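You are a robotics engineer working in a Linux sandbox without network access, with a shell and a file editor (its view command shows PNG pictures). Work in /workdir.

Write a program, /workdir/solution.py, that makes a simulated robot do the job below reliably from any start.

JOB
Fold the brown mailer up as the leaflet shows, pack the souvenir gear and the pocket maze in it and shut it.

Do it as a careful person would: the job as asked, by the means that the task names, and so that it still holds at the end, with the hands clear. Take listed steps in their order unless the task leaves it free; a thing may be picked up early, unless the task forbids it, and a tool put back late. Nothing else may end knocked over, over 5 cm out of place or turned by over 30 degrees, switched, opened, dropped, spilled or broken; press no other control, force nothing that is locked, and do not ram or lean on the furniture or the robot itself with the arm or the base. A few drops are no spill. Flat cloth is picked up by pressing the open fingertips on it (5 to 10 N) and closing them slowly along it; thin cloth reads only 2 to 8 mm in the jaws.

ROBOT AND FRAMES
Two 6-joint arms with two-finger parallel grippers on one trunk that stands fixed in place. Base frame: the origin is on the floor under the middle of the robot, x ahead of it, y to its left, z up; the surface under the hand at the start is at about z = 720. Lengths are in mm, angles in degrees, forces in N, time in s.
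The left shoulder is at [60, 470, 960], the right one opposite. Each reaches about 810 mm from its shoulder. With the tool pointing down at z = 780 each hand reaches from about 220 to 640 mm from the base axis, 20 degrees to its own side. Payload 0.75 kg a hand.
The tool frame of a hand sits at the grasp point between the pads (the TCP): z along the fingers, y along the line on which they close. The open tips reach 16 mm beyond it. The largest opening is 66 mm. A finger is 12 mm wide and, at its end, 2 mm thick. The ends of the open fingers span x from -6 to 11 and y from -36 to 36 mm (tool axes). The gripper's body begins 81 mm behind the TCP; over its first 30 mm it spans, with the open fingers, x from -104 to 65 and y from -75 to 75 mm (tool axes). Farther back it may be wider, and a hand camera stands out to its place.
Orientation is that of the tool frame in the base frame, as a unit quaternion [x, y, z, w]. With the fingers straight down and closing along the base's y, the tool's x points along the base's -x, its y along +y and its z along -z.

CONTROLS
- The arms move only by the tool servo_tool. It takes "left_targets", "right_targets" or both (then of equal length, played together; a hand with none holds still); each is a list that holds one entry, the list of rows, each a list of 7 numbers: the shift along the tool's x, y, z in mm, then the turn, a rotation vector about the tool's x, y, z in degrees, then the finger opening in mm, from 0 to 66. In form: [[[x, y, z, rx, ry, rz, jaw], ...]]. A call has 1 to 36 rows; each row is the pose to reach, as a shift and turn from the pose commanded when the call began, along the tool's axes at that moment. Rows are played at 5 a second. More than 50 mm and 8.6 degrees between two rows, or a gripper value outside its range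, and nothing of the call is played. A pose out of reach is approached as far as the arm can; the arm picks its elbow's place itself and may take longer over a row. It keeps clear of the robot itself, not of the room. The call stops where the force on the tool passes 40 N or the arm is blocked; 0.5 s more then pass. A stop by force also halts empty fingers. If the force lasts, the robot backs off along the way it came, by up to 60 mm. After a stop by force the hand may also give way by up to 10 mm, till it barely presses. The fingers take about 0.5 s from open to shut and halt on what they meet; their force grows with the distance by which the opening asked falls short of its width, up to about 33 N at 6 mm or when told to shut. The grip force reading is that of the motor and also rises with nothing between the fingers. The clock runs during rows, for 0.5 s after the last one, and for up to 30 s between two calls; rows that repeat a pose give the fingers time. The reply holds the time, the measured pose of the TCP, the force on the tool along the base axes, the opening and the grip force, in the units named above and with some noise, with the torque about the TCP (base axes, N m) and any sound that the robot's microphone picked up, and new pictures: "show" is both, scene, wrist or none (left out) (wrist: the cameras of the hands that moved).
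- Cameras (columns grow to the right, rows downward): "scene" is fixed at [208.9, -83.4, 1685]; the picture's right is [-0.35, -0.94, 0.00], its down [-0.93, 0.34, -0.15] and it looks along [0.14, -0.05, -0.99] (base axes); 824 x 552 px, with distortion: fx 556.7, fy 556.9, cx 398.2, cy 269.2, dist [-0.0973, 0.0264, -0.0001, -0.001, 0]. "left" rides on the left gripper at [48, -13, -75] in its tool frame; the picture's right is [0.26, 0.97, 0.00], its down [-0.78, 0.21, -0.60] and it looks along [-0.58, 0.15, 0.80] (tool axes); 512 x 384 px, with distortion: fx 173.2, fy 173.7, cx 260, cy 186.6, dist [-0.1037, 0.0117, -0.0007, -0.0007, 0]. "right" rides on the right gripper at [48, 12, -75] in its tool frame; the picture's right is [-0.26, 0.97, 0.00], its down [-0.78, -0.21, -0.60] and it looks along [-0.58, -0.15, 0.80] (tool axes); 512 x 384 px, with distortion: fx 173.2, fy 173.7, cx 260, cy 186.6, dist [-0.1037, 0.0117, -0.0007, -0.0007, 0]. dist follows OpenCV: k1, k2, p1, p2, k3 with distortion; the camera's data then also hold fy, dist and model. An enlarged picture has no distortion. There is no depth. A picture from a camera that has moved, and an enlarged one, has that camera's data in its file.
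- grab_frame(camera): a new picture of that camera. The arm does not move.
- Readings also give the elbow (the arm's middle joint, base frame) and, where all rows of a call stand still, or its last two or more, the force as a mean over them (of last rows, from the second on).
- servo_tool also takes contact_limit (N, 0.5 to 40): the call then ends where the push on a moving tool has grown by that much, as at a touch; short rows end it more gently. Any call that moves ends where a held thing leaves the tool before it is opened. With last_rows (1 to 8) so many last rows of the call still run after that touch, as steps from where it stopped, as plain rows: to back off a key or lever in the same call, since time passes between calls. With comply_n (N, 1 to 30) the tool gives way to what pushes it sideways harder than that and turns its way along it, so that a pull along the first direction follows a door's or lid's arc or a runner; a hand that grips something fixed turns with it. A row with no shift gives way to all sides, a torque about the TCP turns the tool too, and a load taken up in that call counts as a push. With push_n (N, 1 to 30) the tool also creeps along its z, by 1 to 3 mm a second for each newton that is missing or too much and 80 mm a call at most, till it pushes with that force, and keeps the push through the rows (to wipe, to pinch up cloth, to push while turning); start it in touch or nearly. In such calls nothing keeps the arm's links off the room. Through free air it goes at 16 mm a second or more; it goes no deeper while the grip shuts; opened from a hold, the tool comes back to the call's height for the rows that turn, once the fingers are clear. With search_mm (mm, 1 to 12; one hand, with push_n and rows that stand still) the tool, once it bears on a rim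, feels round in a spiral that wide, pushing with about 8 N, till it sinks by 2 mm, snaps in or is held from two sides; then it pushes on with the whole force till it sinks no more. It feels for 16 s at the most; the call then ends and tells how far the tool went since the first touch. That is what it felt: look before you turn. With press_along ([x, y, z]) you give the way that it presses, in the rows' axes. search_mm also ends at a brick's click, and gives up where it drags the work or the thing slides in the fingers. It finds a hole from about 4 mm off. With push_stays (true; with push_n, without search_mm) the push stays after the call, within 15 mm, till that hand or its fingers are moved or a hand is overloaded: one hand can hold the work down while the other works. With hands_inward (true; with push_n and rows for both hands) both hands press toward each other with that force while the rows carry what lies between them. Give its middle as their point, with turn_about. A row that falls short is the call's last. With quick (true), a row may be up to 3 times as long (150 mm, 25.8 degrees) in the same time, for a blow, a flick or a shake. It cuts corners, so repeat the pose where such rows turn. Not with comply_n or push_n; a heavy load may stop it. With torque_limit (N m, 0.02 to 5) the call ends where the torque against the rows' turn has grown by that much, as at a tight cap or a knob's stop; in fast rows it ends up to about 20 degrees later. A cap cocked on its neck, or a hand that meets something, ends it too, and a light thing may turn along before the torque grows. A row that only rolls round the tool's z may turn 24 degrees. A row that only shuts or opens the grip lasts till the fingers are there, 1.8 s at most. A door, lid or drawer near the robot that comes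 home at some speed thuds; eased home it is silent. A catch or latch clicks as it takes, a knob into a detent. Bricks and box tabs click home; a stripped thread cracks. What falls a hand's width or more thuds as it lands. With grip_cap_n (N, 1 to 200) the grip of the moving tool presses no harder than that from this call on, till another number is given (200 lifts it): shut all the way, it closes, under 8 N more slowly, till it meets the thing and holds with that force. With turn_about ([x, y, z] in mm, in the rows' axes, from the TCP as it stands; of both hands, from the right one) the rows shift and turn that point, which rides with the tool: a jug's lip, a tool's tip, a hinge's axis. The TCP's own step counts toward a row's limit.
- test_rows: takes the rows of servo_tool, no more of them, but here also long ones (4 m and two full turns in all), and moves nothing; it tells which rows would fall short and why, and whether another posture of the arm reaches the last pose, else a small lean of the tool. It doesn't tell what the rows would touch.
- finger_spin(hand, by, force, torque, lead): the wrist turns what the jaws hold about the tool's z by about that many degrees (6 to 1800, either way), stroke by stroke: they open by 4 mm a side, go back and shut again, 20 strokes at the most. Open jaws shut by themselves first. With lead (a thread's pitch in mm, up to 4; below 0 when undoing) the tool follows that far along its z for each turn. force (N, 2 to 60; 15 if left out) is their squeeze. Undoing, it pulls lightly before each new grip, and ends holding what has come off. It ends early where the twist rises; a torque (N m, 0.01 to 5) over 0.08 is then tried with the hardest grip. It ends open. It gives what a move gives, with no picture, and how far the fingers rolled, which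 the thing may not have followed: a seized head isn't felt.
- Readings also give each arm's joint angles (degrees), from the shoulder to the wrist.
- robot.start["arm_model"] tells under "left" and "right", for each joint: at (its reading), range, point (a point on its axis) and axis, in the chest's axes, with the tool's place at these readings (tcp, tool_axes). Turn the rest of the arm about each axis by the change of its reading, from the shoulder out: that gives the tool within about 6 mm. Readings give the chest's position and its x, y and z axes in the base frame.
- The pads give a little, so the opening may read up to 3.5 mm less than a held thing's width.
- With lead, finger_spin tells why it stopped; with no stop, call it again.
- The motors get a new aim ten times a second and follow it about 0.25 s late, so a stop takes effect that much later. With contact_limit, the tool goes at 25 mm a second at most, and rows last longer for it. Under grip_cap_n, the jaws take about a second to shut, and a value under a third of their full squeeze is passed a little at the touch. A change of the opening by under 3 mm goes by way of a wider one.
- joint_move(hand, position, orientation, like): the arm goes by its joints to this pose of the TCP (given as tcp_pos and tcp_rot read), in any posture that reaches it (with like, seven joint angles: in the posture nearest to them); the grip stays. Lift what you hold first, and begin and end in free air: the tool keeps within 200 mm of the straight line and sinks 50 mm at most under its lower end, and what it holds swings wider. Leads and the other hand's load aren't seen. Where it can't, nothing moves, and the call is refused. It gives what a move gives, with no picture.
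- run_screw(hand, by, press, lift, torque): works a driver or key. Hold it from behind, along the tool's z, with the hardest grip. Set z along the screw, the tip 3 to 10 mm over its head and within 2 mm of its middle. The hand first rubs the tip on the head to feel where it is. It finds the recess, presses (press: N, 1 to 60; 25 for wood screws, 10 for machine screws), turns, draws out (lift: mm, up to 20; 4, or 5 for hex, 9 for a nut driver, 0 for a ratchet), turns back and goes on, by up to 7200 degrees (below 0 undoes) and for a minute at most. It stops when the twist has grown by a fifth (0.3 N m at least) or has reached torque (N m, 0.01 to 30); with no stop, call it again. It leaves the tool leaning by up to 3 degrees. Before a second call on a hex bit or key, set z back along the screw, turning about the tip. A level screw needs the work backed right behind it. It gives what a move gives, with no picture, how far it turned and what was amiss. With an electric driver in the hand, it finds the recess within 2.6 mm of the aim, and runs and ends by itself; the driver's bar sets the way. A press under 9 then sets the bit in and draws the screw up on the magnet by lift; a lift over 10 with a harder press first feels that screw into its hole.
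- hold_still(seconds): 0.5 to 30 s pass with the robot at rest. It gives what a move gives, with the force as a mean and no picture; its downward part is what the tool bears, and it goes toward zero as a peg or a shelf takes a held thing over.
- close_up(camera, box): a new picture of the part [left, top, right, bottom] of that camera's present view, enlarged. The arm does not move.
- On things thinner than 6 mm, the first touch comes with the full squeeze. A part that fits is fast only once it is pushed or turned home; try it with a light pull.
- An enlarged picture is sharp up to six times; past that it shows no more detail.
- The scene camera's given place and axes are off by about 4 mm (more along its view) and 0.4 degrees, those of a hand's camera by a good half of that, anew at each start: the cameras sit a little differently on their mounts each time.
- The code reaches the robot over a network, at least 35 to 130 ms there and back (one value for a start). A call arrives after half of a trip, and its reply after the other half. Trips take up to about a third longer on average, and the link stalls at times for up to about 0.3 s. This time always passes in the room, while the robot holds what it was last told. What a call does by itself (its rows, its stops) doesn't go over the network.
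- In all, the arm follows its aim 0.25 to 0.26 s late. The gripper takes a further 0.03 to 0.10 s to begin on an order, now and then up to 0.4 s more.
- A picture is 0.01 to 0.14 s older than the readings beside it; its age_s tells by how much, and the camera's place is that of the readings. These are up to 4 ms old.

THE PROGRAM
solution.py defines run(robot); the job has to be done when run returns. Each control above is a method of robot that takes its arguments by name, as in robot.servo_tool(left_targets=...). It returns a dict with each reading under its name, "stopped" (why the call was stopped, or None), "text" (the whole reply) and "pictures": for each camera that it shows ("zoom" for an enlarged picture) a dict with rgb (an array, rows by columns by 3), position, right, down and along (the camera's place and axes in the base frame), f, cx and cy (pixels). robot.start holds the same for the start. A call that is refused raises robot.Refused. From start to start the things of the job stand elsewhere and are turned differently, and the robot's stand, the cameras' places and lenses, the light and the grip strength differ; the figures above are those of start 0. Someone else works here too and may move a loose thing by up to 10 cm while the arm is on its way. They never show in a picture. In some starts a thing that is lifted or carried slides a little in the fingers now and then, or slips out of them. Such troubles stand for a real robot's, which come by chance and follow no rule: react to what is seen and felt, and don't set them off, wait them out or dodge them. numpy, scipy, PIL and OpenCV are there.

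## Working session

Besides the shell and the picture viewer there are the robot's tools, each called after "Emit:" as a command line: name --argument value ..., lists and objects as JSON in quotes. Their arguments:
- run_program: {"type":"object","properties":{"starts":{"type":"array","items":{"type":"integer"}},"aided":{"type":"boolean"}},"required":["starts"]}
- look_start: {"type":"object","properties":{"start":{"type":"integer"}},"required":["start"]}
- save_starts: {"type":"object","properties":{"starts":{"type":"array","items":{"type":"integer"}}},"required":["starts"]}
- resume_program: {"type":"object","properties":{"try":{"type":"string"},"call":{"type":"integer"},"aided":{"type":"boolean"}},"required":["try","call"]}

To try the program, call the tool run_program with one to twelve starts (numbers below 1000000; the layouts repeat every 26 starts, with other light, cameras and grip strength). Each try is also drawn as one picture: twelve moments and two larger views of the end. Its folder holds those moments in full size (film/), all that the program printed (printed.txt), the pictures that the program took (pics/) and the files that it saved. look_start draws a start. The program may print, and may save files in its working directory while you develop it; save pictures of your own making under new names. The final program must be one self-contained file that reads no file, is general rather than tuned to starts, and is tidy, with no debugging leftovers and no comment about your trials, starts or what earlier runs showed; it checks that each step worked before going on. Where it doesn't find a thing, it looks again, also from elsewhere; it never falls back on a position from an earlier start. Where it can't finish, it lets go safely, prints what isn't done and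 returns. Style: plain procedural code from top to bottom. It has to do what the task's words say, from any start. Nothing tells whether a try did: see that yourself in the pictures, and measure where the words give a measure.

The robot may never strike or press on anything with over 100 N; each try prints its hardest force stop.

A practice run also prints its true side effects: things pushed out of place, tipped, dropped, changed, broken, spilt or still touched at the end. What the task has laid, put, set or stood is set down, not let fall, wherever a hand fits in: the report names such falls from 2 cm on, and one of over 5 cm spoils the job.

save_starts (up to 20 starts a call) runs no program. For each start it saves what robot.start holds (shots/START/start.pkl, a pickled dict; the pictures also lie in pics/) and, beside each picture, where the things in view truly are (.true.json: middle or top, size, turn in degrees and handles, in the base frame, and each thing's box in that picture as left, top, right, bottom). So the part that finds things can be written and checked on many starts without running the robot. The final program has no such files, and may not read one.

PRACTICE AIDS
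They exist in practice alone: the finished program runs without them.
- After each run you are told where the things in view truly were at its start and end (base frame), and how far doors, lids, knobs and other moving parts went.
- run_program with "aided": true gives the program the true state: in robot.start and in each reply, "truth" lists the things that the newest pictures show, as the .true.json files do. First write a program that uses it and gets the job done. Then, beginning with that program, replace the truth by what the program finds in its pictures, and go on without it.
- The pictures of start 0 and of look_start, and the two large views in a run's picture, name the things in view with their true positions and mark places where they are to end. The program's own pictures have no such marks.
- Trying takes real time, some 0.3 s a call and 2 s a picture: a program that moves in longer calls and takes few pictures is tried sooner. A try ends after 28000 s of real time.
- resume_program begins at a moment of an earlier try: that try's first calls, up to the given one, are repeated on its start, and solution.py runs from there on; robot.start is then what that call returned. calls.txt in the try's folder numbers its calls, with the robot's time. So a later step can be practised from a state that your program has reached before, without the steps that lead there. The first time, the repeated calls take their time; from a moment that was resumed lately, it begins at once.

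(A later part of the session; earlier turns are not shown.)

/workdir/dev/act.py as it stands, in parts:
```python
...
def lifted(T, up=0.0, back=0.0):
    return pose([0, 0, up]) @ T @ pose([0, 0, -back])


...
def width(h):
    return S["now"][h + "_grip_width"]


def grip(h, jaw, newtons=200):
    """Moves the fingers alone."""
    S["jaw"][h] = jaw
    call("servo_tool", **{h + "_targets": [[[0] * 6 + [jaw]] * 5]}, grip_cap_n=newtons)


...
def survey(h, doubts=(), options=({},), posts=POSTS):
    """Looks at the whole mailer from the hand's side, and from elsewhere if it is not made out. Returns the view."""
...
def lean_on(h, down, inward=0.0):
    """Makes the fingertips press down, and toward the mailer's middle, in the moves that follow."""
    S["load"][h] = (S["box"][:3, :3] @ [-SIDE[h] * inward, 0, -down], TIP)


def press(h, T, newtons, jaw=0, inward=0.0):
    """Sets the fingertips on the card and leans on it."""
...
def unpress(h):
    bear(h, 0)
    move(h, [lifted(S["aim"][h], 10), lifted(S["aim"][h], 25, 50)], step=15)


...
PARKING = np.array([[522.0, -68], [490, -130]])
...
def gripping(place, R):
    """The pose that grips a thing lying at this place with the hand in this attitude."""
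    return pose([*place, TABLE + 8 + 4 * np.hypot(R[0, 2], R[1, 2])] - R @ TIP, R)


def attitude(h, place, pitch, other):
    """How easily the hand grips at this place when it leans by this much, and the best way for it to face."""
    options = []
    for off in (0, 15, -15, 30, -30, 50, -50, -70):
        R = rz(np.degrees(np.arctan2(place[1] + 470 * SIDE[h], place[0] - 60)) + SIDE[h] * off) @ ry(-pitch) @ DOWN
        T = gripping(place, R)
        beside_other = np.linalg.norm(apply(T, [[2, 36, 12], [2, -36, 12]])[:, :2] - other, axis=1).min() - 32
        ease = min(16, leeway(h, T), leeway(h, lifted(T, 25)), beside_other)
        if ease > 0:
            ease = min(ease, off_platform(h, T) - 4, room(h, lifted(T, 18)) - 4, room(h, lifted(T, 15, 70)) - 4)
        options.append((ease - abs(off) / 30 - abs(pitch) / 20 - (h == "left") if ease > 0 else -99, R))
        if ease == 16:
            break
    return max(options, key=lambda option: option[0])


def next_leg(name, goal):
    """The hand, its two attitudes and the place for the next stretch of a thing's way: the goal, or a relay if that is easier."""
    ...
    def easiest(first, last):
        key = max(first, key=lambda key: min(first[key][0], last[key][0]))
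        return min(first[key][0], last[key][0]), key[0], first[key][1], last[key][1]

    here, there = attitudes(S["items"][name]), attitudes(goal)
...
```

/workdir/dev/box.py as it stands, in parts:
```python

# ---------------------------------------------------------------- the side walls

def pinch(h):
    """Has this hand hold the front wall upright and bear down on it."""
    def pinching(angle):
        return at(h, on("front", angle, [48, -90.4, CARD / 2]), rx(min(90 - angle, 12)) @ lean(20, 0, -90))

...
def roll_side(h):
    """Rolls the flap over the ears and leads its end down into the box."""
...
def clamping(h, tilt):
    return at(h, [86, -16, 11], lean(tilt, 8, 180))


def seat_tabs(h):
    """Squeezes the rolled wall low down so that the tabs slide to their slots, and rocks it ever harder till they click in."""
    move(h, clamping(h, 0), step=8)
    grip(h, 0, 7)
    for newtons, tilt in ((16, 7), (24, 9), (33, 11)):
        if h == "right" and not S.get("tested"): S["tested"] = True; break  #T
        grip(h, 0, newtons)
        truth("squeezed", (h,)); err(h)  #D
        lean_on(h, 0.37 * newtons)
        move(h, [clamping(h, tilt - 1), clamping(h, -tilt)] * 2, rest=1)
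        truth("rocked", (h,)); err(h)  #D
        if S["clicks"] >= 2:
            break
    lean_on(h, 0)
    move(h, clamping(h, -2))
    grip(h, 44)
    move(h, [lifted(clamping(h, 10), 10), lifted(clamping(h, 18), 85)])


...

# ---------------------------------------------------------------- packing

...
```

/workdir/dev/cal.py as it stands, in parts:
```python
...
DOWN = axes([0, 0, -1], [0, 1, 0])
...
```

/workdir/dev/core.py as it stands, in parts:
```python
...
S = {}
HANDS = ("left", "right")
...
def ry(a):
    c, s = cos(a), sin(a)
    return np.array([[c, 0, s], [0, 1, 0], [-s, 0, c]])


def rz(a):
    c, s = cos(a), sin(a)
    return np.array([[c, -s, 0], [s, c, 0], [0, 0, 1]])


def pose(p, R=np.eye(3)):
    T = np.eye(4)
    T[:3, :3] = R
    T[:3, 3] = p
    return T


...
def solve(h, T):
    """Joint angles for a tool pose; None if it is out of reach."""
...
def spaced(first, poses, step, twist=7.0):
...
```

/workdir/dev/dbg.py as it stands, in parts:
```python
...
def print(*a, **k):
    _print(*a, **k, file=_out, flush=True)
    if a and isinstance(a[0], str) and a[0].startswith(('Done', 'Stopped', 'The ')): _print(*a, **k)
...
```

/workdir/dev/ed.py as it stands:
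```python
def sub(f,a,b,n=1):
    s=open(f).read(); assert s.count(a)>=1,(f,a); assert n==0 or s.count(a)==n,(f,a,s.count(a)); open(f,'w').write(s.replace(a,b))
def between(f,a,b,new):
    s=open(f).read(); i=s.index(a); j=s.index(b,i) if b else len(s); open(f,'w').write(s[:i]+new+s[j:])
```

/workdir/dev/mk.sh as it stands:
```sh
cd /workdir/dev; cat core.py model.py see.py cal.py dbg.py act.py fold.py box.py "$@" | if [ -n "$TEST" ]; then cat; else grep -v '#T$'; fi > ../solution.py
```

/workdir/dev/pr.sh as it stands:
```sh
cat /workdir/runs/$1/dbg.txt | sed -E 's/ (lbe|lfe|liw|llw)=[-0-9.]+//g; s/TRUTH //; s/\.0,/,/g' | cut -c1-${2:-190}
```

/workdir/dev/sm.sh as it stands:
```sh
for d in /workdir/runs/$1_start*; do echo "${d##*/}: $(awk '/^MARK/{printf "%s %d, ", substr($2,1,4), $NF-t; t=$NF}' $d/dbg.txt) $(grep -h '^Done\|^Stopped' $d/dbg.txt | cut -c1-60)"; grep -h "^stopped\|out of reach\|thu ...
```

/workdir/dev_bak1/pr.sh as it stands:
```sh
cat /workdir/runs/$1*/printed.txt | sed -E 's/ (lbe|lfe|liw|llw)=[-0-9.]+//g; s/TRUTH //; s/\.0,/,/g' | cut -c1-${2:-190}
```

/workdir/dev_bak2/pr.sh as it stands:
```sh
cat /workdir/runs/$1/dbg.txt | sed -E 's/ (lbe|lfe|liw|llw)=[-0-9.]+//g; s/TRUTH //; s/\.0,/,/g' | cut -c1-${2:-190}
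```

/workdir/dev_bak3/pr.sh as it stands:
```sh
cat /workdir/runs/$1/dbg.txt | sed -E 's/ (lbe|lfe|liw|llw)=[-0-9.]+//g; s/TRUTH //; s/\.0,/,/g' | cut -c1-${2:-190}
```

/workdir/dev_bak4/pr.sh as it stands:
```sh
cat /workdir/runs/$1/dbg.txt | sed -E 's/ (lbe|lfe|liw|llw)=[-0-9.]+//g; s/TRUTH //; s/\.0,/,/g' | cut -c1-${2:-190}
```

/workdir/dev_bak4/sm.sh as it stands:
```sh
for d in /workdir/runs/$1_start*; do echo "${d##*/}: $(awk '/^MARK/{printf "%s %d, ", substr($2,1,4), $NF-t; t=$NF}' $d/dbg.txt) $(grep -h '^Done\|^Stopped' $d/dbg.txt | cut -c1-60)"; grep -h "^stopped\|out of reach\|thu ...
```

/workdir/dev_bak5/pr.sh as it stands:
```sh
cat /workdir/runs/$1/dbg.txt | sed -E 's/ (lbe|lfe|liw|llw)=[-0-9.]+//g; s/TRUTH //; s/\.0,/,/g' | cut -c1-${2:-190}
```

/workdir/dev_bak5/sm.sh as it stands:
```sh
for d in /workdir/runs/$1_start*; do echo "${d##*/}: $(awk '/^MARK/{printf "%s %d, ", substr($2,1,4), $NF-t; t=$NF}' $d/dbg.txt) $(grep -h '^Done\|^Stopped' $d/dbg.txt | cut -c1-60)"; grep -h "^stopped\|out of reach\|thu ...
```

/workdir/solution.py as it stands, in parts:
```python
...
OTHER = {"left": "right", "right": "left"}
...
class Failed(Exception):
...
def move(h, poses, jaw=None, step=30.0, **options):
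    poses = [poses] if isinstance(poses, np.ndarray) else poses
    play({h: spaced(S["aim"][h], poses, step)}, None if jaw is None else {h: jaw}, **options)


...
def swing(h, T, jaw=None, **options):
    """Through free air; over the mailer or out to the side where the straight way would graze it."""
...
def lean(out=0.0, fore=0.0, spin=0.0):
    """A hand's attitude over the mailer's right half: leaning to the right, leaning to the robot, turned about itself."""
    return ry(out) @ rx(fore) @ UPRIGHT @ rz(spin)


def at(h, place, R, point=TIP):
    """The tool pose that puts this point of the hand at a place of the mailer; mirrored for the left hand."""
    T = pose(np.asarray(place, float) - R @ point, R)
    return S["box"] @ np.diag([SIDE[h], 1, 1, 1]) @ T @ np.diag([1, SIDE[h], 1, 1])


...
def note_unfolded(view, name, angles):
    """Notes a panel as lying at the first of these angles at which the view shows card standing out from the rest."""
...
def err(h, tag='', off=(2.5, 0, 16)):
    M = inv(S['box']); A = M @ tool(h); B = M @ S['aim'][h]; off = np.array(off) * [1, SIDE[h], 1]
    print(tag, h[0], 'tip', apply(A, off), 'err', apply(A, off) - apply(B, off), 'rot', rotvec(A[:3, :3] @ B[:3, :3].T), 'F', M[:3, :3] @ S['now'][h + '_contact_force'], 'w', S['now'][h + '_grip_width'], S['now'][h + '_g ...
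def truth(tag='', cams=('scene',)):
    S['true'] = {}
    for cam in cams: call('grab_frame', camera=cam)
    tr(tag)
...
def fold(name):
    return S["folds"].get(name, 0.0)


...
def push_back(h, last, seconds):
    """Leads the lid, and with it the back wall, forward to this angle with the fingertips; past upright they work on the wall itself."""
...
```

```bash
cd /workdir; sh dev/sm.sh 075; sh dev/pr.sh 075_start27 170 | awk '/MARK ears/{p=1} p' | grep -v "probe" | head -70
```

```text
075_start11: laid 162, cent 109, prie 126, wall 96, ears 128, rais 101, clos 80, clos 84, pack 108, wing 175, crea 22, end 71,  Done.
075_start13: laid 198, cent 103, prie 102, wall 93, ears 123, rais 98, clos 77, clos 79, pack 103, wing 167, crea 21, end 67,  Done.
      stopped: 221 stopped in row 26 (left hand): the force on the tool passed its limit at 40 N (the readings are from after the stop);
075_start19: laid 144, cent 105, prie 97, wall 95, ears 126, rais 100, clos 78, clos 80, pack 142, wing 169, crea 21, end 68,  Done.
075_start2: laid 226, cent 105, prie 134, wall 95, ears 127, rais 103, clos 77, clos 81, pack 103, wing 173, crea 22, end 70,  Done.
      stopped: 226 stopped in row 25 (left hand): the force on the tool passed its limit at 40 N (the readings are from after the stop);
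075_start27: laid 303, cent 103, prie 94, wall 94, ears 126, rais 99, end 432,  Stopped: the right wall's tabs are not in their slots. Not d
      stopped: 440 stopped in row 8 (right hand): the force on the tool passed its limit at 40 N (the readings are from after the stop);
      stopped: 443 stopped in row 3 (right hand): the force on the tool changed by as much as was asked; the commanded pose now lies on 
      stopped: 494 stopped in row 4 (right hand): the force on the tool passed its limit at 40 N (the readings are from after the stop);
      stopped: 497 stopped in row 2 (right hand): the force on the tool changed by as much as was asked; the commanded pose now lies on 
      stopped: 548 stopped in row 8 (right hand): the force on the tool passed its limit at 40 N (the readings are from after the stop);
      stopped: 551 stopped in row 3 (right hand): the force on the tool changed by as much as was asked; the commanded pose now lies on 
      stopped: 602 stopped in row 8 (right hand): the force on the tool passed its limit at 40 N (the readings are from after the stop);
      stopped: 605 stopped in row 2 (right hand): the force on the tool changed by as much as was asked; the commanded pose now lies on 
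075_start32: laid 191, cent 103, prie 94, wall 92, ears 124, rais 98, clos 76, clos 79, pack 103, wing 167, crea 21, end 70,  Done.
      stopped: 569 stopped in row 15 (left hand): the held thing left the tool; the commanded pose is now the measured one
075_start33: laid 160, cent 105, prie 98, wall 92, ears 126, rais 99, clos 76, clos 79, pack 103, wing 168, crea 21, end 76,  Done.
      stopped: 567 stopped in row 1 (left hand): the held thing left the tool; the commanded pose is now the measured one
      stopped: 570 stopped in row 1 (left hand): the held thing left the tool; the commanded pose is now the measured one
      stopped: 573 stopped in row 8 (left hand): the held thing left the tool; the commanded pose is now the measured one
075_start35: laid 228, cent 155, prie 102, wall 95, ears 126, rais 106, clos 92, clos 82, pack 106, wing 171, crea 22, end 70,  Done.
      stopped: 147 stopped in row 10 (left hand): the force on the tool passed its limit at 40 N (the readings are from after the stop);
075_start38: laid 220, cent 105, prie 99, wall 95, ears 126, rais 102, clos 87, clos 80, pack 108, wing 170, crea 22, end 73,  Done.
      stopped: 602 stopped in row 15 (left hand): the held thing left the tool; the commanded pose is now the measured one
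075_start47: laid 209, cent 133, prie 119, wall 91, ears 123, rais 97, clos 88, clos 79, pack 104, wing 167, crea 21, end 73,  Done.
      stopped: 633 stopped in row 9 (left hand): the held thing left the tool; the commanded pose is now the measured one
      stopped: 636 stopped in row 1 (left hand): the held thing left the tool; the commanded pose is now the measured one
075_start48: laid 227, cent 108, prie 99, wall 95, ears 126, rais 103, clos 78, clos 80, pack 108, wing 170, crea 22, end 69,  Done.
075_start50: laid 197, cent 105, prie 96, wall 95, ears 125, rais 102, clos 78, clos 80, pack 109, wing 169, crea 21, end 72,  Done.
      stopped: 590 stopped in row 1 (left hand): the held thing left the tool; the commanded pose is now the measured one
      stopped: far off right 18.067130921837574
MARK ears call 367 t 722.8
  fit right 0.94 [377.6  38. ] -90.8 moved [-0.5  0.9] f=72.6 b=75.8
survey [377, 36, 722.0] -91.0 0 bw=75.0 fw=74.7 rbe=79.6 rfe=82.8 riw=15.0
pinched j1.9 g33.0 F[2.3 0.5 5.3] [374, 37, 721.0] -91.0 0 bw=75.1 fw=76.8 rbe=79.6 rfe=82.8 riw=15.0
  fit left 0.92 [375.7  37.6] -90.9 moved [ 0.5 -1.9] b=75.4 li=15.4
survey [375, 38, 722.0] -91.0 0 bw=75.1 fw=92.2 rbe=79.6 rfe=82.8 riw=15.0
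top j65.4 g0.0 F[-4.7 -4.1  3.8] [376, 38, 721.0] -91.0 0 bw=75.1 fw=91.1 low=86.2 lwt=7.7 rbe=79.6 rfe=82.8 riw=15.0
 l tip [-54.5   1.  130.3] err [-1.6  1.   0.2] rot [-0.  -0.1  0.4] F [-4.7 -4.1  3.8] w 65.4 0.0
  fit left 0.88 0.80 [376.4  38.4] -91.4 moved [-0.8  0.7] lo=46.8 b=75.0
survey [376, 39, 721.0] -91.0 0 bw=75.1 fw=91.2 low=50.2 rbe=79.6 rfe=82.8 riw=14.9
  fit left 0.97 [378.2  38.1] -90.9 moved [0.2 1.8] f=81.3 b=75.4
survey [378, 38, 721.0] -91.0 0 bw=75.4 fw=82.5 low=46.0 rbe=79.5 rfe=82.8 riw=14.9
pinched j1.7 g32.9 F[-0.8 -0.2  7. ] [377, 38, 722.0] -90.0 0 bw=75.3 fw=80.8 low=45.9 rbe=79.5 rfe=82.8
  fit right 0.97 [375.7  39.5] -90.1 moved [-1.3 -2.5] b=75.4 ri=15.7
survey [377, 38, 721.0] -90.0 0 bw=75.3 fw=89.4 low=44.2 rbe=79.5 rfe=82.7
top j65.8 g0.0 F[ 6.8 -6.1  3.6] [378, 38, 722.0] -90.0 0 bw=75.3 fw=89.6 low=44.2 rbe=87.8 rfe=82.7 riw=27.1 row=85.0 rwt=8.7
 r tip [ 54.3   0.2 130.5] err [1.3 0.2 0.4] rot [-0.1 -0.1 -0. ] F [ 6.8 -6.1  3.6] w 65.8 0.0
  fit right 0.92 0.92 [376.1  39.3] -89.8 moved [0.2 0.4] ro=46.0 b=75.3
survey [378, 38, 722.0] -90.0 0 bw=75.3 fw=89.6 low=44.2 rbe=79.6 rfe=85.4 riw=15.9 row=48.4
 None None None 
MARK raised call 414 t 822.2
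  fit right 0.76 0.75 0.75 [378.   39.5] -89.6 moved [-0.2  1.9] b=75.7
survey [378, 38, 722.0] -90.0 0 bw=75.3 fw=89.6 low=44.2 rfe=85.4 riw=15.9
  fit right 0.87 0.85 [376.2  38.9] -89.8 moved [ 0.6 -1.8] b=75.2 ro=41.9
survey [378, 38, 722.0] -90.0 0 bw=75.3 fw=89.7 low=44.2 rfe=85.4 riw=15.9
top [378, 37, 724.0] -90.0 3 bw=90.8 fw=92.6 low=42.2 l=2.6 rbe=86.3 riw=15.8 rlw=3.9 row=42.1
 r tip [ 67.7  53.7 103.9] err [ 1.7  0.7 -0. ] rot [-0.  -0.1 -0.1] F [-5.9 11.6 -5. ] w 0.0 24.3
detour right [13, 21] 21
upright [378, 37, 722.0] -90.0 0 bw=82.8 fw=90.1 low=42.2 rbe=80.0 rfe=86.3 riw=15.8 row=49.1
 r tip [100.6 -30.5  49.4] err [-0.1 -1.9 -4. ] rot [-0.4 -0.2  0.1] F [ 8.9 -5.1  0.8] w 65.8 0.6
swept [378, 37, 722.0] -90.0 0 bw=82.8 fw=90.2 low=42.2 rbe=79.6 rfe=85.2 riw=22.4 row=38.9 rwt=4.6
 r tip [106.6 -31.9  37.1] err [ 5.4 -3.2 -8.2] rot [-0.5 -1.2  0.5] F [1.4 2.7 6.1] w 66.1 0.9
squeezed [386, 47, 721.0] -86.0 0 bw=82.0 fw=89.2 low=42.1 rbe=79.5 rfe=84.0 row=38.8 rwt=50.3
 r tip [98.8 -7.  13.8] err [12.8  9.   2.8] rot [ 0.3 -1.9 -0.8] F [21.1 -5.4 19.2] w 55.3 13.6
stopped: 440 stopped in row 8 (right hand): the force on the tool passed its limit at 40 N (the readings are from after the stop); the commanded pose is now the measured 
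other hand l tip [-55.1 -44.   35.6] err [-6.9  5.4 -3.6] rot [-1.1  0.5  2.1] F [-9.5 -0.4 16.8] w 2.2 33.0
The step broke off: stopped in row 8 (right hand): the force on the tool passed its limit at 40 N (the readings are from after the stop); the commanded pose is now the me
stopped: 443 stopped in row 3 (right hand): the force on the tool changed by as much as was asked; the commanded pose now lies on the row's line, as far along as the tool
other hand l tip [-54.6 -44.3  35.6] err [-6.3  5.2 -3.6] rot [-0.9  0.5  1.7] F [-9.7 -0.2 17.2] w 2.4 32.7
  fit right 0.57 0.58 0.54 0.58 0.60 0.52 [368.2  40.3] -93.2 moved [-1.4 -8. ] b=79.7
survey [376, 37, 721.0] -91.0 0 bw=80.4 fw=82.5 low=42.0 rbe=79.5 rfe=82.8 riw=8.3 row=41.3 rwt=29.8
  fit right 0.70 0.66 0.73 0.54 [374.6  40.2] -90.9 moved [-0.2  6.4] b=80.6 ro=41.6
survey [376, 37, 721.0] -91.0 0 bw=80.4 fw=82.5 rbe=79.5 rfe=82.8 riw=8.3 row=41.3 rwt=29.8
  fit left 0.83 [376.9  36.7] -91.5 moved [3.4 2.3] f=81.1 b=80.5
survey [376, 37, 721.0] -91.0 0 bw=80.4 fw=82.5 low=42.0 rfe=82.8 riw=8.3 row=41.3 rwt=29.8
pinched j2.4 g33.4 F[0.6 0.7 7.3] [376, 37, 722.0] -91.0 0 bw=80.0 fw=80.4 low=42.0 rbe=79.5 rfe=82.8 row=41.3
  fit right 0.74 0.70 0.64 [375.8  39.1] -90.4 moved [-2.3 -1.1] b=80.0
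survey [376, 37, 722.0] -91.0 0 bw=80.0 fw=89.2 low=41.9 rbe=79.5 rfe=84.3 riw=8.3 row=41.1 rwt=29.8
  fit right 0.82 0.77 [374.4  38.9] -90.5 moved [ 0.1 -1.4] b=79.6 ro=40.9
survey [376, 37, 722.0] -91.0 0 bw=80.0 fw=89.3 low=41.9 rfe=84.5 riw=8.3 rwt=29.8
top [376, 36, 723.0] -91.0 2 bw=91.0 fw=91.7 low=41.2 l=3.1 rbe=86.1 riw=8.3 rlw=4.9 row=38.2 rwt=29.7
 r tip [ 67.8  54.8 103.5] err [ 1.8  1.8 -0.4] rot [ 0.   0.2 -0.4] F [-4.4 10.1 -4.3] w 0.0 22.9
detour right [14, 22, 25] 25
upright [377, 36, 722.0] -91.0 0 bw=83.5 fw=89.8 low=41.2 rbe=79.7 rfe=85.6 riw=8.3 row=46.1 rwt=29.7
 r tip [101.4 -30.1  50.4] err [ 0.7 -1.4 -3. ] rot [-0.3 -0.1  0. ] F [10.  -5.3  1.9] w 66.0 0.0
swept [377, 36, 722.0] -91.0 0 bw=83.4 fw=89.8 low=41.2 rbe=79.6 rfe=85.3 riw=8.3 row=43.0 rwt=29.6
 r tip [106.  -34.7  34.5] err [  4.9  -6.1 -10.7] rot [-0.8 -1.3  0.2] F [-2.1  1.6  2.7] w 66.0 0.0
squeezed [384, 43, 721.0] -87.0 0 bw=83.0 fw=89.3 low=41.2 rbe=79.6 rfe=84.6 riw=2.7 row=41.9 rwt=48.6
 r tip [99.3 -8.8 15.9] err [13.3  7.2  4.9] rot [ 0.1 -2.  -0.6] F [25.8 -8.8 21.9] w 58.3 13.8
stopped: 494 stopped in row 4 (right hand): the force on the tool passed its limit at 40 N (the readings are from after the stop); the commanded pose is now the measured 
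other hand l tip [-49.8 -43.7  38.7] err [-3.1  5.4 -0.5] rot [-0.7 -0.   1.3] F [-9.4 -0.1 18.7] w 2.5 33.0
The step broke off: stopped in row 4 (right hand): the force on the tool passed its limit at 40 N (the readings are from after the stop); the commanded pose is now the me
stopped: 497 stopped in row 2 (right hand): the force on the tool changed by as much as was asked; the commanded pose now lies on the row's line, as far along as the tool
other hand l tip [-49.9 -43.9  38.6] err [-3.3  5.2 -0.6] rot [-0.7 -0.1  1. ] F [-8.8  0.4 20.7] w 2.8 32.7
  fit right 0.68 0.70 0.65 [377.1  42.2] -89.8 moved [-3.4  2.7] b=82.3
survey [378, 40, 721.0] -90.0 0 bw=81.6 fw=82.5 low=41.1 rbe=79.6 rfe=82.8 riw=8.4 row=42.2 rwt=29.8
  fit right 0.79 0.58 [376.4  42.6] -90.0 moved [-0.3 -0.7] b=81.9 ro=42.1
survey [378, 40, 721.0] -90.0 0 bw=81.6 fw=82.5 rbe=79.6 rfe=82.8 riw=8.4 row=42.2 rwt=29.8
  fit left 0.80 [378.7  39.8] -90.3 moved [2.8 2.3] f=80.9 b=81.9
survey [378, 40, 721.0] -90.0 0 bw=81.6 fw=82.5 low=41.1 riw=8.4 row=42.2 rwt=29.8
```

```bash
cd /workdir; sh dev/pr.sh 075_start27 150 | awk '/MARK laid/{exit} 1' | grep -v "probe\|^survey\|^  fit" | tail -32; echo ======; sh dev/pr.sh 075_start35 150 | awk '/MARK laid/{p=1} /MARK centred/{exit} p' | grep -v "probe\|^survey"; echo =====;  sh dev/pr.sh 075_start47 150 | awk '/MARK laid/{p=1} /MARK pried/{exit} p' | grep "shut\|rolled\|survey"; echo =====; sh dev/pr.sh 075_start19 150 | awk '/MARK closed/{p++} /MARK packed/{exit} p==2' | grep -v "probe\|^survey\|^  fit"
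```

```text
leg souvenir gear [14.1]
pick souvenir gear right [ 2.3  4.1 -8.8] [461.3 -68.8] [459.8 -67.4] [458, -71, 728.0]
gripped j53.8 g33.2 F[ 2.6 -9.1  2.9] [388, 223, 721.0] -64.0 0 
carried souvenir gear [524.8 -67.7]
leg pocket maze [-1.1, 4.5, 7.2, 7.2, 7.2]
pick pocket maze left [ 4.5 -3.8 -8.1] [560.3  50.4] [569.4  42. ] [569, 41, 728.0]
leg pocket maze [-1.1, 4.5, 5.8, 5.8, 5.8]
pick pocket maze left [ 4.9 -4.1 -7.7] [569.4  42. ] [570.9  41.6] [569, 41, 728.0]
gripped j53.0 g33.1 F[-10.7  -5.5   2.6] [388, 223, 721.0] -64.0 0 
carried pocket maze [472.  -12.8]
leg pocket maze [12.3]
pick pocket maze right [ 6.1  2.  -7.7] [472.  -12.8] [473.6 -11.2] [470, -13, 728.0]
gripped j53.4 g33.4 F[ 5.7 -8.2  4.2] [388, 223, 721.0] -64.0 0 
The step broke off: the right wrist would have to flip
leg pocket maze [11.9]
pick pocket maze right [ 1.3  6.3 -7.7] [473.6 -11.2] [472.2  -9. ] [471, -13, 728.0]
gripped j53.8 g33.1 F[ 1.5 -4.2  4.3] [388, 223, 721.0] -64.0 0 
carried pocket maze [ 492.6 -131.3]
press l tip [-123.9   30.6    2.1] err [ 1.1  0.6 -0.3] rot [-0.1 -0.3  0.3] F [-4.4 -3.8 14. ] w 0.2 24.4
drag [353, 117, 722.0] -60.0 0 
 l tip [-44.6 -54.3   1.6] err [-3.1  2.2 -0.8] rot [-0.1  0.1  0.8] F [-10.9   2.7  15.1] w 0.2 24.8
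press l tip [-123.5   30.6    1.8] err [ 1.5  0.6 -0.6] rot [ 0.  -0.1  0.4] F [-2.8 -1.4  9.7] w 0.1 26.0
press r tip [124.2 -24.4   2. ] err [-0.8  0.6 -0.4] rot [0.1 0.  0.3] F [-1.   5.3 16.3] w 0.1 25.4
drag [309, 108, 722.0] -84.0 0 
 l tip [-117.    39.     1.8] err [-1.1  1.8 -0.6] rot [ 0.1  0.2 -0.1] F [-9.1 -1.5  9.6] w 0.1 25.9
 r tip [  83.1 -128.7    1.9] err [ 8.3  5.  -0.5] rot [-0.4 -0.2 -0.7] F [ 2.5 11.9 13.6] w 0.1 25.9
press l tip [-122.6   32.1    1.7] err [ 2.4  2.1 -0.7] rot [ 0.  -0.2 -0. ] F [-2.2 -0.5 11.4] w 0.0 22.4
press r tip [123.7 -23.8   1.7] err [-1.3  1.2 -0.7] rot [ 0.1  0.2 -0.1] F [-0.1  1.6 21.4] w 0.1 26.1
drag [300, 107, 721.0] -87.0 0 
 l tip [-119.4   34.6    1.7] err [ 2.6 -1.2 -0.7] rot [-0.1 -0.2 -0.3] F [-4.  -7.4 11. ] w 0.0 22.2
 r tip [123.6 -37.1   2. ] err [ 2.7  7.6 -0.4] rot [ 0.2  0.1 -0.6] F [-8.6 13.1 10.8] w 0.1 25.6
 None None None 
======
MARK laid out call 116 t 228.3
  fit left 0.99 [303.5 107.1] -91.5 moved [2.2 0.3] 
shut j57.6 g6.3 F[-5.5 -4.5 23.8] [298, 109, 722.0] -92.0 0 
rolled j47.3 g9.5 F[-13.  -12.   26.7] [298, 109, 722.0] -92.0 0
  fit left 0.95 0.94 [304.1 105.5] -92.6 moved [1.7 0.7] lw=10.6
  fit left 0.99 [304.9 104.3] -92.6 moved [1.1 0.9] 
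press r tip [ 65.9 -30.9   2.5] err [-2.1  0.1  0.1] rot [-0.2  0.3  0. ] F [ 6.9 -3.1 28.3] w 0.1 26.1
stopped: 147 stopped in row 10 (left hand): the force on the tool passed its limit at 40 N (the readings are from after the stop); the commanded pose 
other hand r tip [ 64.7 -30.7   2.5] err [-3.3  0.3  0.1] rot [0.  0.6 0.1] F [ 3.9 -0.8 24.8] w 0.1 25.8
The step broke off: stopped in row 10 (left hand): the force on the tool passed its limit at 40 N (the readings are from after the stop); the commande
  fit left 0.61 0.94 [304.6 105.8] -92.6 moved [-1.5 -0.5] b=0.3 lw=12.1
  fit left 1.00 [305.2 104.7] -92.7 moved [1.1 0.6] 
press r tip [ 65.9 -31.7   2.7] err [-2.1 -0.7  0.3] rot [-0.2  0.4 -0.1] F [ 6.6 -3.1 26. ] w 0.2 25.8
  fit left 0.95 0.61 [306.9 105.2] -94.1 moved [-0.6  1.7] b=45.9 lw=14.1
press l tip [-129.4   -9.6    4. ] err [0.6 0.4 1.6] rot [ 0.2 -0.3 -0.1] F [-2.3 -9.1 20.4] w 0.0 25.4
press r tip [128.   -9.9   2.4] err [-2.   0.1 -0. ] rot [0.1 0.2 0.2] F [ 4.6 -2.8 14.6] w 0.2 25.3
drag [360, 37, 721.0] -91.0 0
 l tip [-60.8  51.5   4. ] err [-2.2  0.4  1.6] rot [-0.   0.1  0.1] F [-13.  -11.6  21.2] w 0.0 25.8
 r tip [197.6  67.3   2.2] err [-3.1 -2.4 -0.2] rot [ 0.3 -0.1  0.9] F [ 1.8 -8.8 15.8] w 0.2 25.6
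  fit left 0.93 [366.3  37. ] -91.0 moved [-7.  -5.7] b=40.2
 None None None 
=====
shut j57.7 g6.4 F[-4.1 -5.5 22. ] [306, 102, 722.0] -89.0 0 
rolled j47.6 g7.5 F[-11.8 -10.7  24.1] [306, 102, 722.0] -89.0 0
survey [307, 99, 722.0] -90.0 0
survey [308, 98, 721.0] -91.0 0 bw=45.0
survey [368, 36, 722.0] -91.0 0 bw=40.3
survey [374, 29, 722.0] -91.0 0 bw=40.1
shut j61.5 g6.2 F[ 4.6 -2.4 21.8] [374, 29, 722.0] -91.0 0 bw=40.1
rolled j59.0 g12.2 F[10.5 -5.2 23.5] [374, 29, 722.0] -91.0 0 bw=40.1 riw=37.1 rwt=3.2
survey [374, 28, 722.0] -91.0 0 bw=40.1 riw=15.4
shut j61.9 g6.2 F[-6.1 -3.  22.2] [374, 28, 721.0] -91.0 0 bw=40.1 riw=15.4
rolled j59.0 g10.9 F[-8.7 -5.8 25.5] [374, 28, 722.0] -91.0 0 bw=40.1 lwt=3.7 riw=15.4
survey [374, 28, 722.0] -91.0 0 bw=40.1 riw=15.3
shut j61.9 g6.1 F[-5.2 -4.8 25.8] [374, 28, 722.0] -91.0 0 bw=40.1
rolled j44.9 g0.1 F[-6.4 -5.8 21.4] [374, 28, 722.0] -91.0 0 bw=40.1 fw=3.2
survey [380, 26, 721.0] -91.0 0 bw=40.1 fw=4.8 riw=15.2
shut j65.9 g5.9 F[-7.6 -6.5 27.2] [380, 26, 722.0] -91.0 0 bw=40.1 fw=4.8
rolled j55.8 g13.3 F[-9.3 -9.2 25.2] [380, 26, 721.0] -91.0 0 bw=40.1 fw=40.3
survey [383, 25, 721.0] -91.0 0 bw=40.0 fw=15.2 riw=15.1
=====
MARK closed call 413 t 828.3
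detour right [3, 16] 16
pick pocket maze right [ 2.6  0.  -9.7] [ 491.5 -121.6] [ 481.3 -107.9] [489, -111, 728.0]
detour right [3, 16] 16
inside pocket maze 0 
found pocket maze [ 481.2 -108.9] (270, -130, 880)
leg pocket maze [13.6]
detour right [18, 20, 25] 25
pick pocket maze right [ 1.6  4.4 -8.8] [ 481.2 -108.9] [ 483.7 -109.6] [489, -111, 728.0]
gripped j54.4 g24.4 F[ 2.7 -3.5  2.7] [344, 37, 721.0] -89.0 0 bw=83.1 fw=90.0 low=89.5 lwt=82.6 rbe=89.4 riw=97.3 row=89.6 rwt=82.0
carried pocket maze [ 492.7 -128.9]
pick pocket maze right [ 2.6  0.  -9.7] [ 492.7 -128.9] [ 490.4 -128.9] [498, -132, 728.0]
gripped j53.4 g24.6 F[ 2.8 -3.9  2.8] [344, 37, 721.0] -89.0 0 bw=83.1 fw=90.0 low=89.5 lwt=82.6 rbe=89.4 riw=97.3 row=89.6 rwt=82.0
down j53.4 g25.2 F[ 7.8 -3.5  2.9] [344, 37, 721.0] -89.0 0 bw=83.1 fw=90.0 low=89.5 lwt=82.6 rbe=89.4 riw=97.3 row=89.6 rwt=82.0
 r tip [-34.1  11.3  17.9] err [-0.1  1.3  1. ] rot [ 0.2 -0.  -0.3] F [ 7.8 -3.5  2.9] w 53.4 25.2
inside pocket maze 695 [-35.8  11.   14. ]
detour right [20, 25] 25
leg souvenir gear [12.8]
detour right [2, 16, 25] 25
pick souvenir gear right [ 2.6  3.9 -8.8] [527.6 -64.8] [525.6 -66.7] [531, -71, 728.0]
gripped j54.0 g24.4 F[-0.4  0.7  1.3] [344, 37, 721.0] -89.0 0 bw=83.1 fw=90.0 low=89.5 lwt=82.6 rbe=89.4 riw=97.3 row=89.6 rwt=82.0
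carried souvenir gear [ 490.8 -132.9]
pick souvenir gear right [ 2.6  0.  -9.7] [ 490.8 -132.9] [ 489.6 -134.1] [497, -137, 728.0]
gripped j53.7 g24.4 F[ 4.7 -5.3  3.3] [344, 37, 721.0] -89.0 0 bw=83.1 fw=90.0 low=89.5 lwt=82.6 rbe=89.4 riw=97.3 row=89.6 rwt=82.0
down j53.7 g24.8 F[ 6.8 -3.8  3. ] [344, 37, 721.0] -89.0 0 bw=83.1 fw=90.0 low=89.5 lwt=82.6 rbe=89.4 riw=97.3 row=89.6 rwt=82.0
 r tip [33.2 -3.2 15.7] err [0.2 0.8 1.1] rot [-0.1 -0.1 -0.2] F [ 6.8 -3.8  3. ] w 53.7 24.8
inside souvenir gear 443 [33.9 -2.4 14. ]
 None None None 
```

```bash
cd /workdir; for s in 2 13 11; do sh dev/pr.sh 075_start$s 150 | awk '/MARK centred/{p=1} /MARK pried/{exit} p' | grep "shut\|rolled\|survey\|stopped\|fit" | tail -n +9; echo ====; done; for d in runs/075_*; do echo ${d##*/} $(awk '/MARK centred/{p=1} /MARK pried/{exit} p' $d/dbg.txt | grep "^rolled" | tail -n +3 | sed -E 's/TRUTH.* fw=/fw=/; s/(fw=[0-9.]+).*/\1/' | cut -c1-50); done; grep -h "^lid (.*13, 65\|^lid (3[0-9]\|^lid (4[0-9], 65" runs/075_*/dbg.txt | sed -E 's/ (lbe|lfe|liw|llw|rbe|rfe|riw|rlw|low|lwt|row|rwt)=[-0-9.]+//g; s/TRUTH.*\] -[0-9.]+//' | cut -c1-100
```

```text
  fit left 0.93 0.93 [370.3  40.4] -90.7 moved [-1.   0.2] li=14.1
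survey [368, 37, 722.0] -91.0 0 bw=40.9 riw=14.1
  fit left 1.00 [369.9  38.3] -90.8 moved [ 2.1 -0.4] 
shut j60.2 g4.9 F[-3.9 -3.2 26.8] [369, 36, 722.0] -91.0 0 bw=40.9
stopped: 226 stopped in row 25 (left hand): the force on the tool passed its limit at 40 N (the readings are from after the stop); the commanded pose 
The step broke off: stopped in row 25 (left hand): the force on the tool passed its limit at 40 N (the readings are from after the stop); the commande
  fit left 0.94 0.94 [375.8  39.2] -90.3 moved [-0.9  5.8] f=6.7
survey [373, 35, 721.0] -90.0 0 bw=40.7 fw=6.7 riw=14.0
  fit left 0.99 [374.9  36.8] -90.4 moved [ 2.4 -0.9] 
shut j64.9 g6.8 F[-2.3 -4.3 26.7] [373, 35, 722.0] -90.0 0 bw=40.7 fw=6.7
rolled j55.9 g11.7 F[-10.6 -10.4  27.3] [373, 34, 721.0] -90.0 0 bw=40.7 fw=42.4
  fit left 0.93 0.93 [378.7  38.8] -89.8 moved [-2.1  3.8] f=15.6
survey [375, 35, 721.0] -90.0 0 bw=40.6 fw=16.4 riw=13.9
====
  fit left 0.92 0.92 [369.   33.3] -91.0 moved [2.1 0.4] li=15.6
survey [374, 36, 722.0] -90.0 0 bw=41.6 riw=15.2
  fit left 1.00 [369.2  32.4] -91.0 moved [0.9 0.2] 
shut j61.6 g4.9 F[-3.2 -2.7 22.4] [374, 36, 721.0] -90.0 0 bw=41.6
stopped: 221 stopped in row 26 (left hand): the force on the tool passed its limit at 40 N (the readings are from after the stop); the commanded pose 
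The step broke off: stopped in row 26 (left hand): the force on the tool passed its limit at 40 N (the readings are from after the stop); the commande
  fit left 0.92 0.92 [373.2  32.3] -90.8 moved [0.1 3.9] f=11.0
survey [377, 35, 721.0] -90.0 0 bw=41.3 fw=11.4 riw=15.0
====
  fit left 0.94 0.93 [366.1  36.6] -90.8 moved [-0.7  0.2] li=15.4
survey [366, 33, 722.0] -91.0 0 bw=40.7 riw=15.1
  fit left 0.98 [364.7  35.9] -91.0 moved [ 0.7 -1.3] 
shut j65.5 g5.4 F[-2.5 -3.1 25.2] [366, 33, 722.0] -91.0 0 bw=40.7
rolled j47.1 g0.0 F[-3.9 -6.3 22.7] [365, 33, 722.0] -91.0 0 bw=40.6 fw=7.9
  fit left 0.96 0.96 [371.3  36.3] -90.2 moved [-0.5  6.6] f=6.2
survey [371, 32, 721.0] -90.0 0 bw=40.2 fw=8.1 riw=14.9
  fit left 0.96 [369.6  35.4] -90.2 moved [ 0.9 -1.8] 
shut j65.6 g5.5 F[-0.8 -1.4 25.5] [371, 32, 722.0] -90.0 0 bw=40.2 fw=8.2
rolled j55.8 g11.1 F[-4.9 -7.3 24.8] [372, 32, 721.0] -90.0 0 bw=40.1 fw=43.4
  fit left 0.96 0.95 [375.2  35.9] -89.3 moved [-0.5  5.6] f=15.4
survey [374, 32, 721.0] -89.0 0 bw=40.1 fw=16.7 riw=14.7
====
075_start11 rolled j47.1 g0.0 F[-3.9 -6.3 22.7] fw=7.9 rolled j55.8 g11.1 F[-4.9 -7.3 24.8] fw=43.4
075_start13
075_start19 rolled j56.1 g12.1 F[-8.2 -9.1 24.7] fw=35.4
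075_start2 rolled j55.9 g11.7 F[-10.6 -10.4 27.3] fw=42.4
075_start27 rolled j55.6 g13.7 F[-9.2 -9.9 24.3] fw=36.0
075_start32 rolled j56.3 g12.0 F[-9.3 -9.9 25.2] fw=35.5
075_start33 rolled j55.1 g12.7 F[-7.7 -8.9 26.6] fw=35.4
075_start35 rolled j56.0 g12.6 F[-8.5 -9.5 25.8] fw=35.6
075_start38 rolled j56.3 g12.1 F[ -8.2 -10.4 24.7] fw=35.6
075_start47 rolled j44.9 g0.1 F[-6.4 -5.8 21.4] fw=3.2 rolled j55.8 g13.3 F[-9.3 -9.2 25.2] fw=40.3
075_start48 rolled j55.9 g13.3 F[ -9.5 -10.8 24.7] fw=36.0
075_start50 rolled j55.7 g12.5 F[ -9.7 -10.5 25.1] fw=35.6
lid (44, 65, 118)  0 fw=90.4 l=47.1 tf=119.4
lid (13, 65, 100, 15)  0 fw=90.4 l=78.6 tf=99.6
lid (44, 65, 118)  0 bw=91.3 fw=90.2 l=45.8 tf=114.7
lid (13, 65, 100, 15)  0 fw=90.2 l=77.3 tf=100.4
lid (44, 65, 118)  0 bw=91.3 fw=89.8 l=46.3 tf=113.7
lid (13, 65, 100, 15)  0 bw=91.3 fw=89.8 l=79.0 tf=99.0
lid (44, 65, 118)  0 bw=91.3 fw=90.0 l=49.3 tf=112.8
lid (13, 65, 100, 15)  0 fw=90.0 l=80.9 tf=97.8
lid (44, 65, 118)  0 bw=91.3 fw=90.4 l=43.3 tf=116.6
lid (13, 65, 100, 15)  0 fw=90.4 l=77.8 tf=106.0
lid (44, 65, 118)  0 bw=91.3 fw=90.6 l=44.9 tf=116.9
lid (13, 65, 100, 15)  0 fw=90.6 l=76.3 tf=108.0
lid (44, 65, 118)  0 fw=90.0 l=47.8 tf=112.8
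lid (13, 65, 100, 15)  0 fw=90.0 l=80.7 tf=98.0
lid (44, 65, 118)  0 bw=91.3 fw=90.9 l=43.7 tf=116.0
lid (13, 65, 100, 15)  0 fw=90.9 l=77.9 tf=100.9
lid (44, 65, 118)  0 bw=91.3 fw=89.7 l=45.0 tf=115.1
lid (13, 65, 100, 15)  0 fw=89.7 l=80.0 tf=98.3
lid (44, 65, 118)  0 fw=90.2 l=49.2 tf=109.1
lid (13, 65, 100, 15)  0 fw=90.2 l=75.1 tf=101.6
lid (44, 65, 118)  0 fw=89.9 l=46.7 tf=117.3
lid (13, 65, 100, 15)  0 fw=89.9 l=80.1 tf=98.3
```

```bash
cd /workdir/dev; cat > s8.py <<'E'
from ov import *
S.update(offset={h:np.zeros(6) for h in HANDS}, folds={}, box=pose([388,223,720],rz(-64)), items={'souvenir gear':np.array([524.8,-67.7]),'pocket maze':np.array([472,-12.8])})
h,first,last,place=next_leg('pocket maze',PARKING[1])
A,B=gripping(np.array([473.6,-11.2]),first),gripping(place,last)
for T in spaced(lifted(A,18),[lifted(B,18)],20): print(solve(h,T).round(), T[:3,2].round(2))
E
python s8.py
```

```text
[ 39.  49.  82.  58.  28. -86.] [ 0.15  0.62 -0.77]
[ 37.  47.  86.  62.  27. -90.] [ 0.17  0.62 -0.77]
[ 35.  45.  90.  65.  26. -94.] [ 0.19  0.62 -0.77]
[ 33.  44.  93.  69.  25. -98.] [ 0.2   0.61 -0.77]
[  31.   43.   96.   72.   25. -102.] [ 0.22  0.6  -0.77]
[  29.   41.   99.   75.   25. -106.] [ 0.24  0.6  -0.77]
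```

```bash
cd /workdir/dev; cat >> s8.py <<'E'
print()
other=S['items']['souvenir gear']
for place in (np.array([472,-12.8]),PARKING[1]):
  for pitch in (32,36,40,44):
    e,R=attitude('right',place,pitch,other); print(place,pitch,round(e,1),R[:,2],solve('right',gripping(place,R)).round())
R0=[rz(np.degrees(np.arctan2(-12.8+470,412))+off)@ry(-40)@DOWN for off in (-30,)][0]
for off in (0,15,30):
  R1=rz(np.degrees(np.arctan2(-130+470,430))+off)@ry(-40)@DOWN
  A,B=gripping(np.array([473.6,-11.2]),R0),gripping(PARKING[1],R1)
  print(off,[solve('right',T).round()[3:5].tolist() for T in spaced(lifted(A,18),[lifted(B,18)],20)])
E
python s8.py | tail -11
```

```text
[472.  -12.8] 32 11.7 [ 0.11  0.52 -0.85] [ 42.  54.  72.  35.  33. -63.]
[472.  -12.8] 36 12.1 [ 0.12  0.57 -0.81] [ 41.  53.  75.  46.  30. -73.]
[472.  -12.8] 40 12.3 [ 0.13  0.63 -0.77] [ 40.  53.  78.  58.  28. -86.]
[472.  -12.8] 44 12.1 [ 0.14  0.68 -0.72] [ 39.  53.  81.  71.  27. -99.]
[ 490. -130.] 32 13.4 [ 0.2   0.49 -0.85] [ 31.  44.  93.  50.  25. -80.]
[ 490. -130.] 36 13.2 [ 0.22  0.55 -0.81] [ 30.  44.  96.  65.  24. -95.]
[ 490. -130.] 40 13.0 [ 0.24  0.6  -0.77] [  29.   44.   98.   80.   24. -110.]
[ 490. -130.] 44 12.8 [ 0.26  0.65 -0.72] [  28.   44.  100.   92.   27. -124.]
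0 [[-59.0, 24.0], [-63.0, 20.0], [-69.0, 15.0], [-77.0, 11.0], [-91.0, 7.0], [-120.0, 4.0], [-180.0, 4.0]]
15 [[-59.0, 22.0], [-64.0, 16.0], [-70.0, 10.0], [-79.0, 4.0], [120.0, 2.0], [102.0, 7.0], [95.0, 13.0]]
30 [[-58.0, 21.0], [-62.0, 14.0], [-62.0, 7.0], [-10.0, 1.0], [84.0, 6.0], [84.0, 12.0], [80.0, 19.0], [75.0, 25.0]]
```

```bash
cd /workdir/dev; python - <<'E'
from ed import *
between('box.py','def seat_tabs(h):','# ---------------------------------------------------------------- packing','''def side_folds(h, angles):
    return {f"{h} {part}": angle for part, angle in zip(("outer", "top", "inner", "front ear", "back ear"), angles)}


def seat_tabs(h):
    """Squeezes the rolled wall low down so that the tabs slide to their slots, and rocks it ever harder till they click in."""
    move(h, clamping(h, 0), step=8)
    grip(h, 0, 7)
    for newtons, tilt in ((16, 7), (24, 9), (33, 11)):
        if h == "right" and not S.get("tested"): S["tested"] = True; S["folds"].update(side_folds(h, CLOSED)); break  #T
        grip(h, 0, newtons)
        truth("squeezed", (h,)); err(h)  #D
        if width(h) > 24:
            raise Failed(f"the {h} wall is not rolled over")
        S["folds"].update(side_folds(h, CLOSED))
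        lean_on(h, 0.37 * newtons)
        move(h, [clamping(h, tilt - 1), clamping(h, -tilt)] * 2, rest=1)
        truth("rocked", (h,)); err(h)  #D
        if S["clicks"] >= 2:
            break
    lean_on(h, 0)
    move(h, clamping(h, -2))
    grip(h, 44)
    move(h, [lifted(clamping(h, 10), 10), lifted(clamping(h, 18), 85)])


def side_closed(h):
    """Looks whether a side wall that has been rolled over stays so or has sprung half open."""
    if fold(f"{h} top") > 25:
        view = survey(h, {"back": 4}, [side_folds(h, CLOSED), side_folds(h, HALF_OPEN)])
        note_unfolded(view, f"{h} outer", (35,))
        if fold(f"{h} outer") < 70:
            S["folds"].update(side_folds(h, HALF_OPEN))
    return fold(f"{h} top") > 70


def close_side(h):
    pinch(OTHER[h])
    survey(h, {"back": 4, f"{h} outer": 1 if fold(f"{h} top") > 70 else 5})
    if fold(f"{h} top") < 25:
        S["clicks"] = 0
    if fold(f"{h} top") > 70:
        swing(h, lifted(clamping(h, 18), 85), jaw=44)
        move(h, lifted(clamping(h, 10), 10), step=15)
    else:
        if fold(f"{OTHER[h]} top") < 70:
            push_back(h, 92, 3)
        roll_side(h)
    seat_tabs(h)
    if side_closed(h):
        press(h, at(h, [84, -25, 63], lean(15, 8, 225)), 22)
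        truth("pressed", (h,))  #D
        unpress(h)


''')
sub('box.py','''# ---------------------------------------------------------------- the side walls
''','''# ---------------------------------------------------------------- the side walls

CLOSED = (89.5, 83, 96, 89.5, 89.5)
HALF_OPEN = (51, 50, 50, 82, 82)

''')
sub('act.py','''    """How easily the hand grips at this place when it leans by this much, and the best way for it to face."""''','''    """How easily the hand grips at this place when it leans by this much, the best way for it to face, and the forearm's roll."""''')
sub('act.py','''        options.append((ease - abs(off) / 30 - abs(pitch) / 20 - (h == "left") if ease > 0 else -99, R))
''','''        options.append((ease - abs(off) / 30 - abs(pitch) / 20 - (h == "left"), R, solve(h, T)[3]) if ease > 0 else (-99, R, 0))
''')
sub('act.py','''        key = max(first, key=lambda key: min(first[key][0], last[key][0]))
        return min(first[key][0], last[key][0]), key[0], first[key][1], last[key][1]
''','''        ease = {key: min(first[key][0], last[key][0]) - max(0, abs(first[key][2] - last[key][2]) - 70) / 5 for key in first}
        key = max(ease, key=ease.get)
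        return ease[key], key[0], first[key][1], last[key][1]
''')
E
TEST=1 sh mk.sh main.py; grep -n '#T' ../solution.py; sed -i 's/e,R=attitude/e,R,_=attitude/' s8.py; python s8.py | head -8; grep -h "TEXT.*click" ../runs/075_*/dbg.txt | sed -E 's/TEXT [0-9]+//' | sort | uniq -c; for d in ../runs/075_*; do echo ${d##*/} $(grep "^rocked\|^pressed\|heard" $d/dbg.txt | sed -E "s/^(rocked|pressed).*/\1/; s/.*heard: (.*)'.*/<\1>/"); done
```

```text
1489:        if h == "right" and not S.get("tested"): S["tested"] = True; S["folds"].update(side_folds(h, CLOSED)); break  #T
1764:    if not S.get("tested2"): S["tested2"] = True; release()  #T
[ 39.  49.  82.  58.  28. -86.] [ 0.15  0.62 -0.77]
[ 37.  47.  86.  62.  27. -90.] [ 0.17  0.62 -0.77]
[ 35.  45.  90.  65.  26. -94.] [ 0.19  0.62 -0.77]
[ 33.  44.  93.  69.  25. -98.] [ 0.2   0.61 -0.77]
[  31.   43.   96.   72.   25. -102.] [ 0.22  0.6  -0.77]
[  29.   41.   99.   75.   25. -106.] [ 0.24  0.6  -0.77]

[472.  -12.8] 32 11.7 [ 0.11  0.52 -0.85] [ 42.  54.  72.  35.  33. -63.]
     22  ['heard: click, click']
075_start11 <click, click> rocked pressed <click, click> rocked pressed
075_start13 <click, click> rocked pressed <click, click> rocked pressed
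075_start19 <click, click> rocked pressed <click, click> rocked pressed
075_start2 <click, click> rocked pressed <click, click> rocked pressed
075_start27
075_start32 <click, click> rocked pressed <click, click> rocked pressed
075_start33 <click, click> rocked pressed <click, click> rocked pressed
075_start35 rocked rocked rocked pressed <click, click> <click, click> rocked pressed
075_start38 rocked rocked <click, click> rocked pressed <click, click> rocked pressed
075_start47 rocked rocked <click, click> rocked pressed <click, click> rocked pressed
075_start48 <click, click> rocked pressed <click, click> rocked pressed
075_start50 <click, click> rocked pressed <click, click> rocked pressed
```

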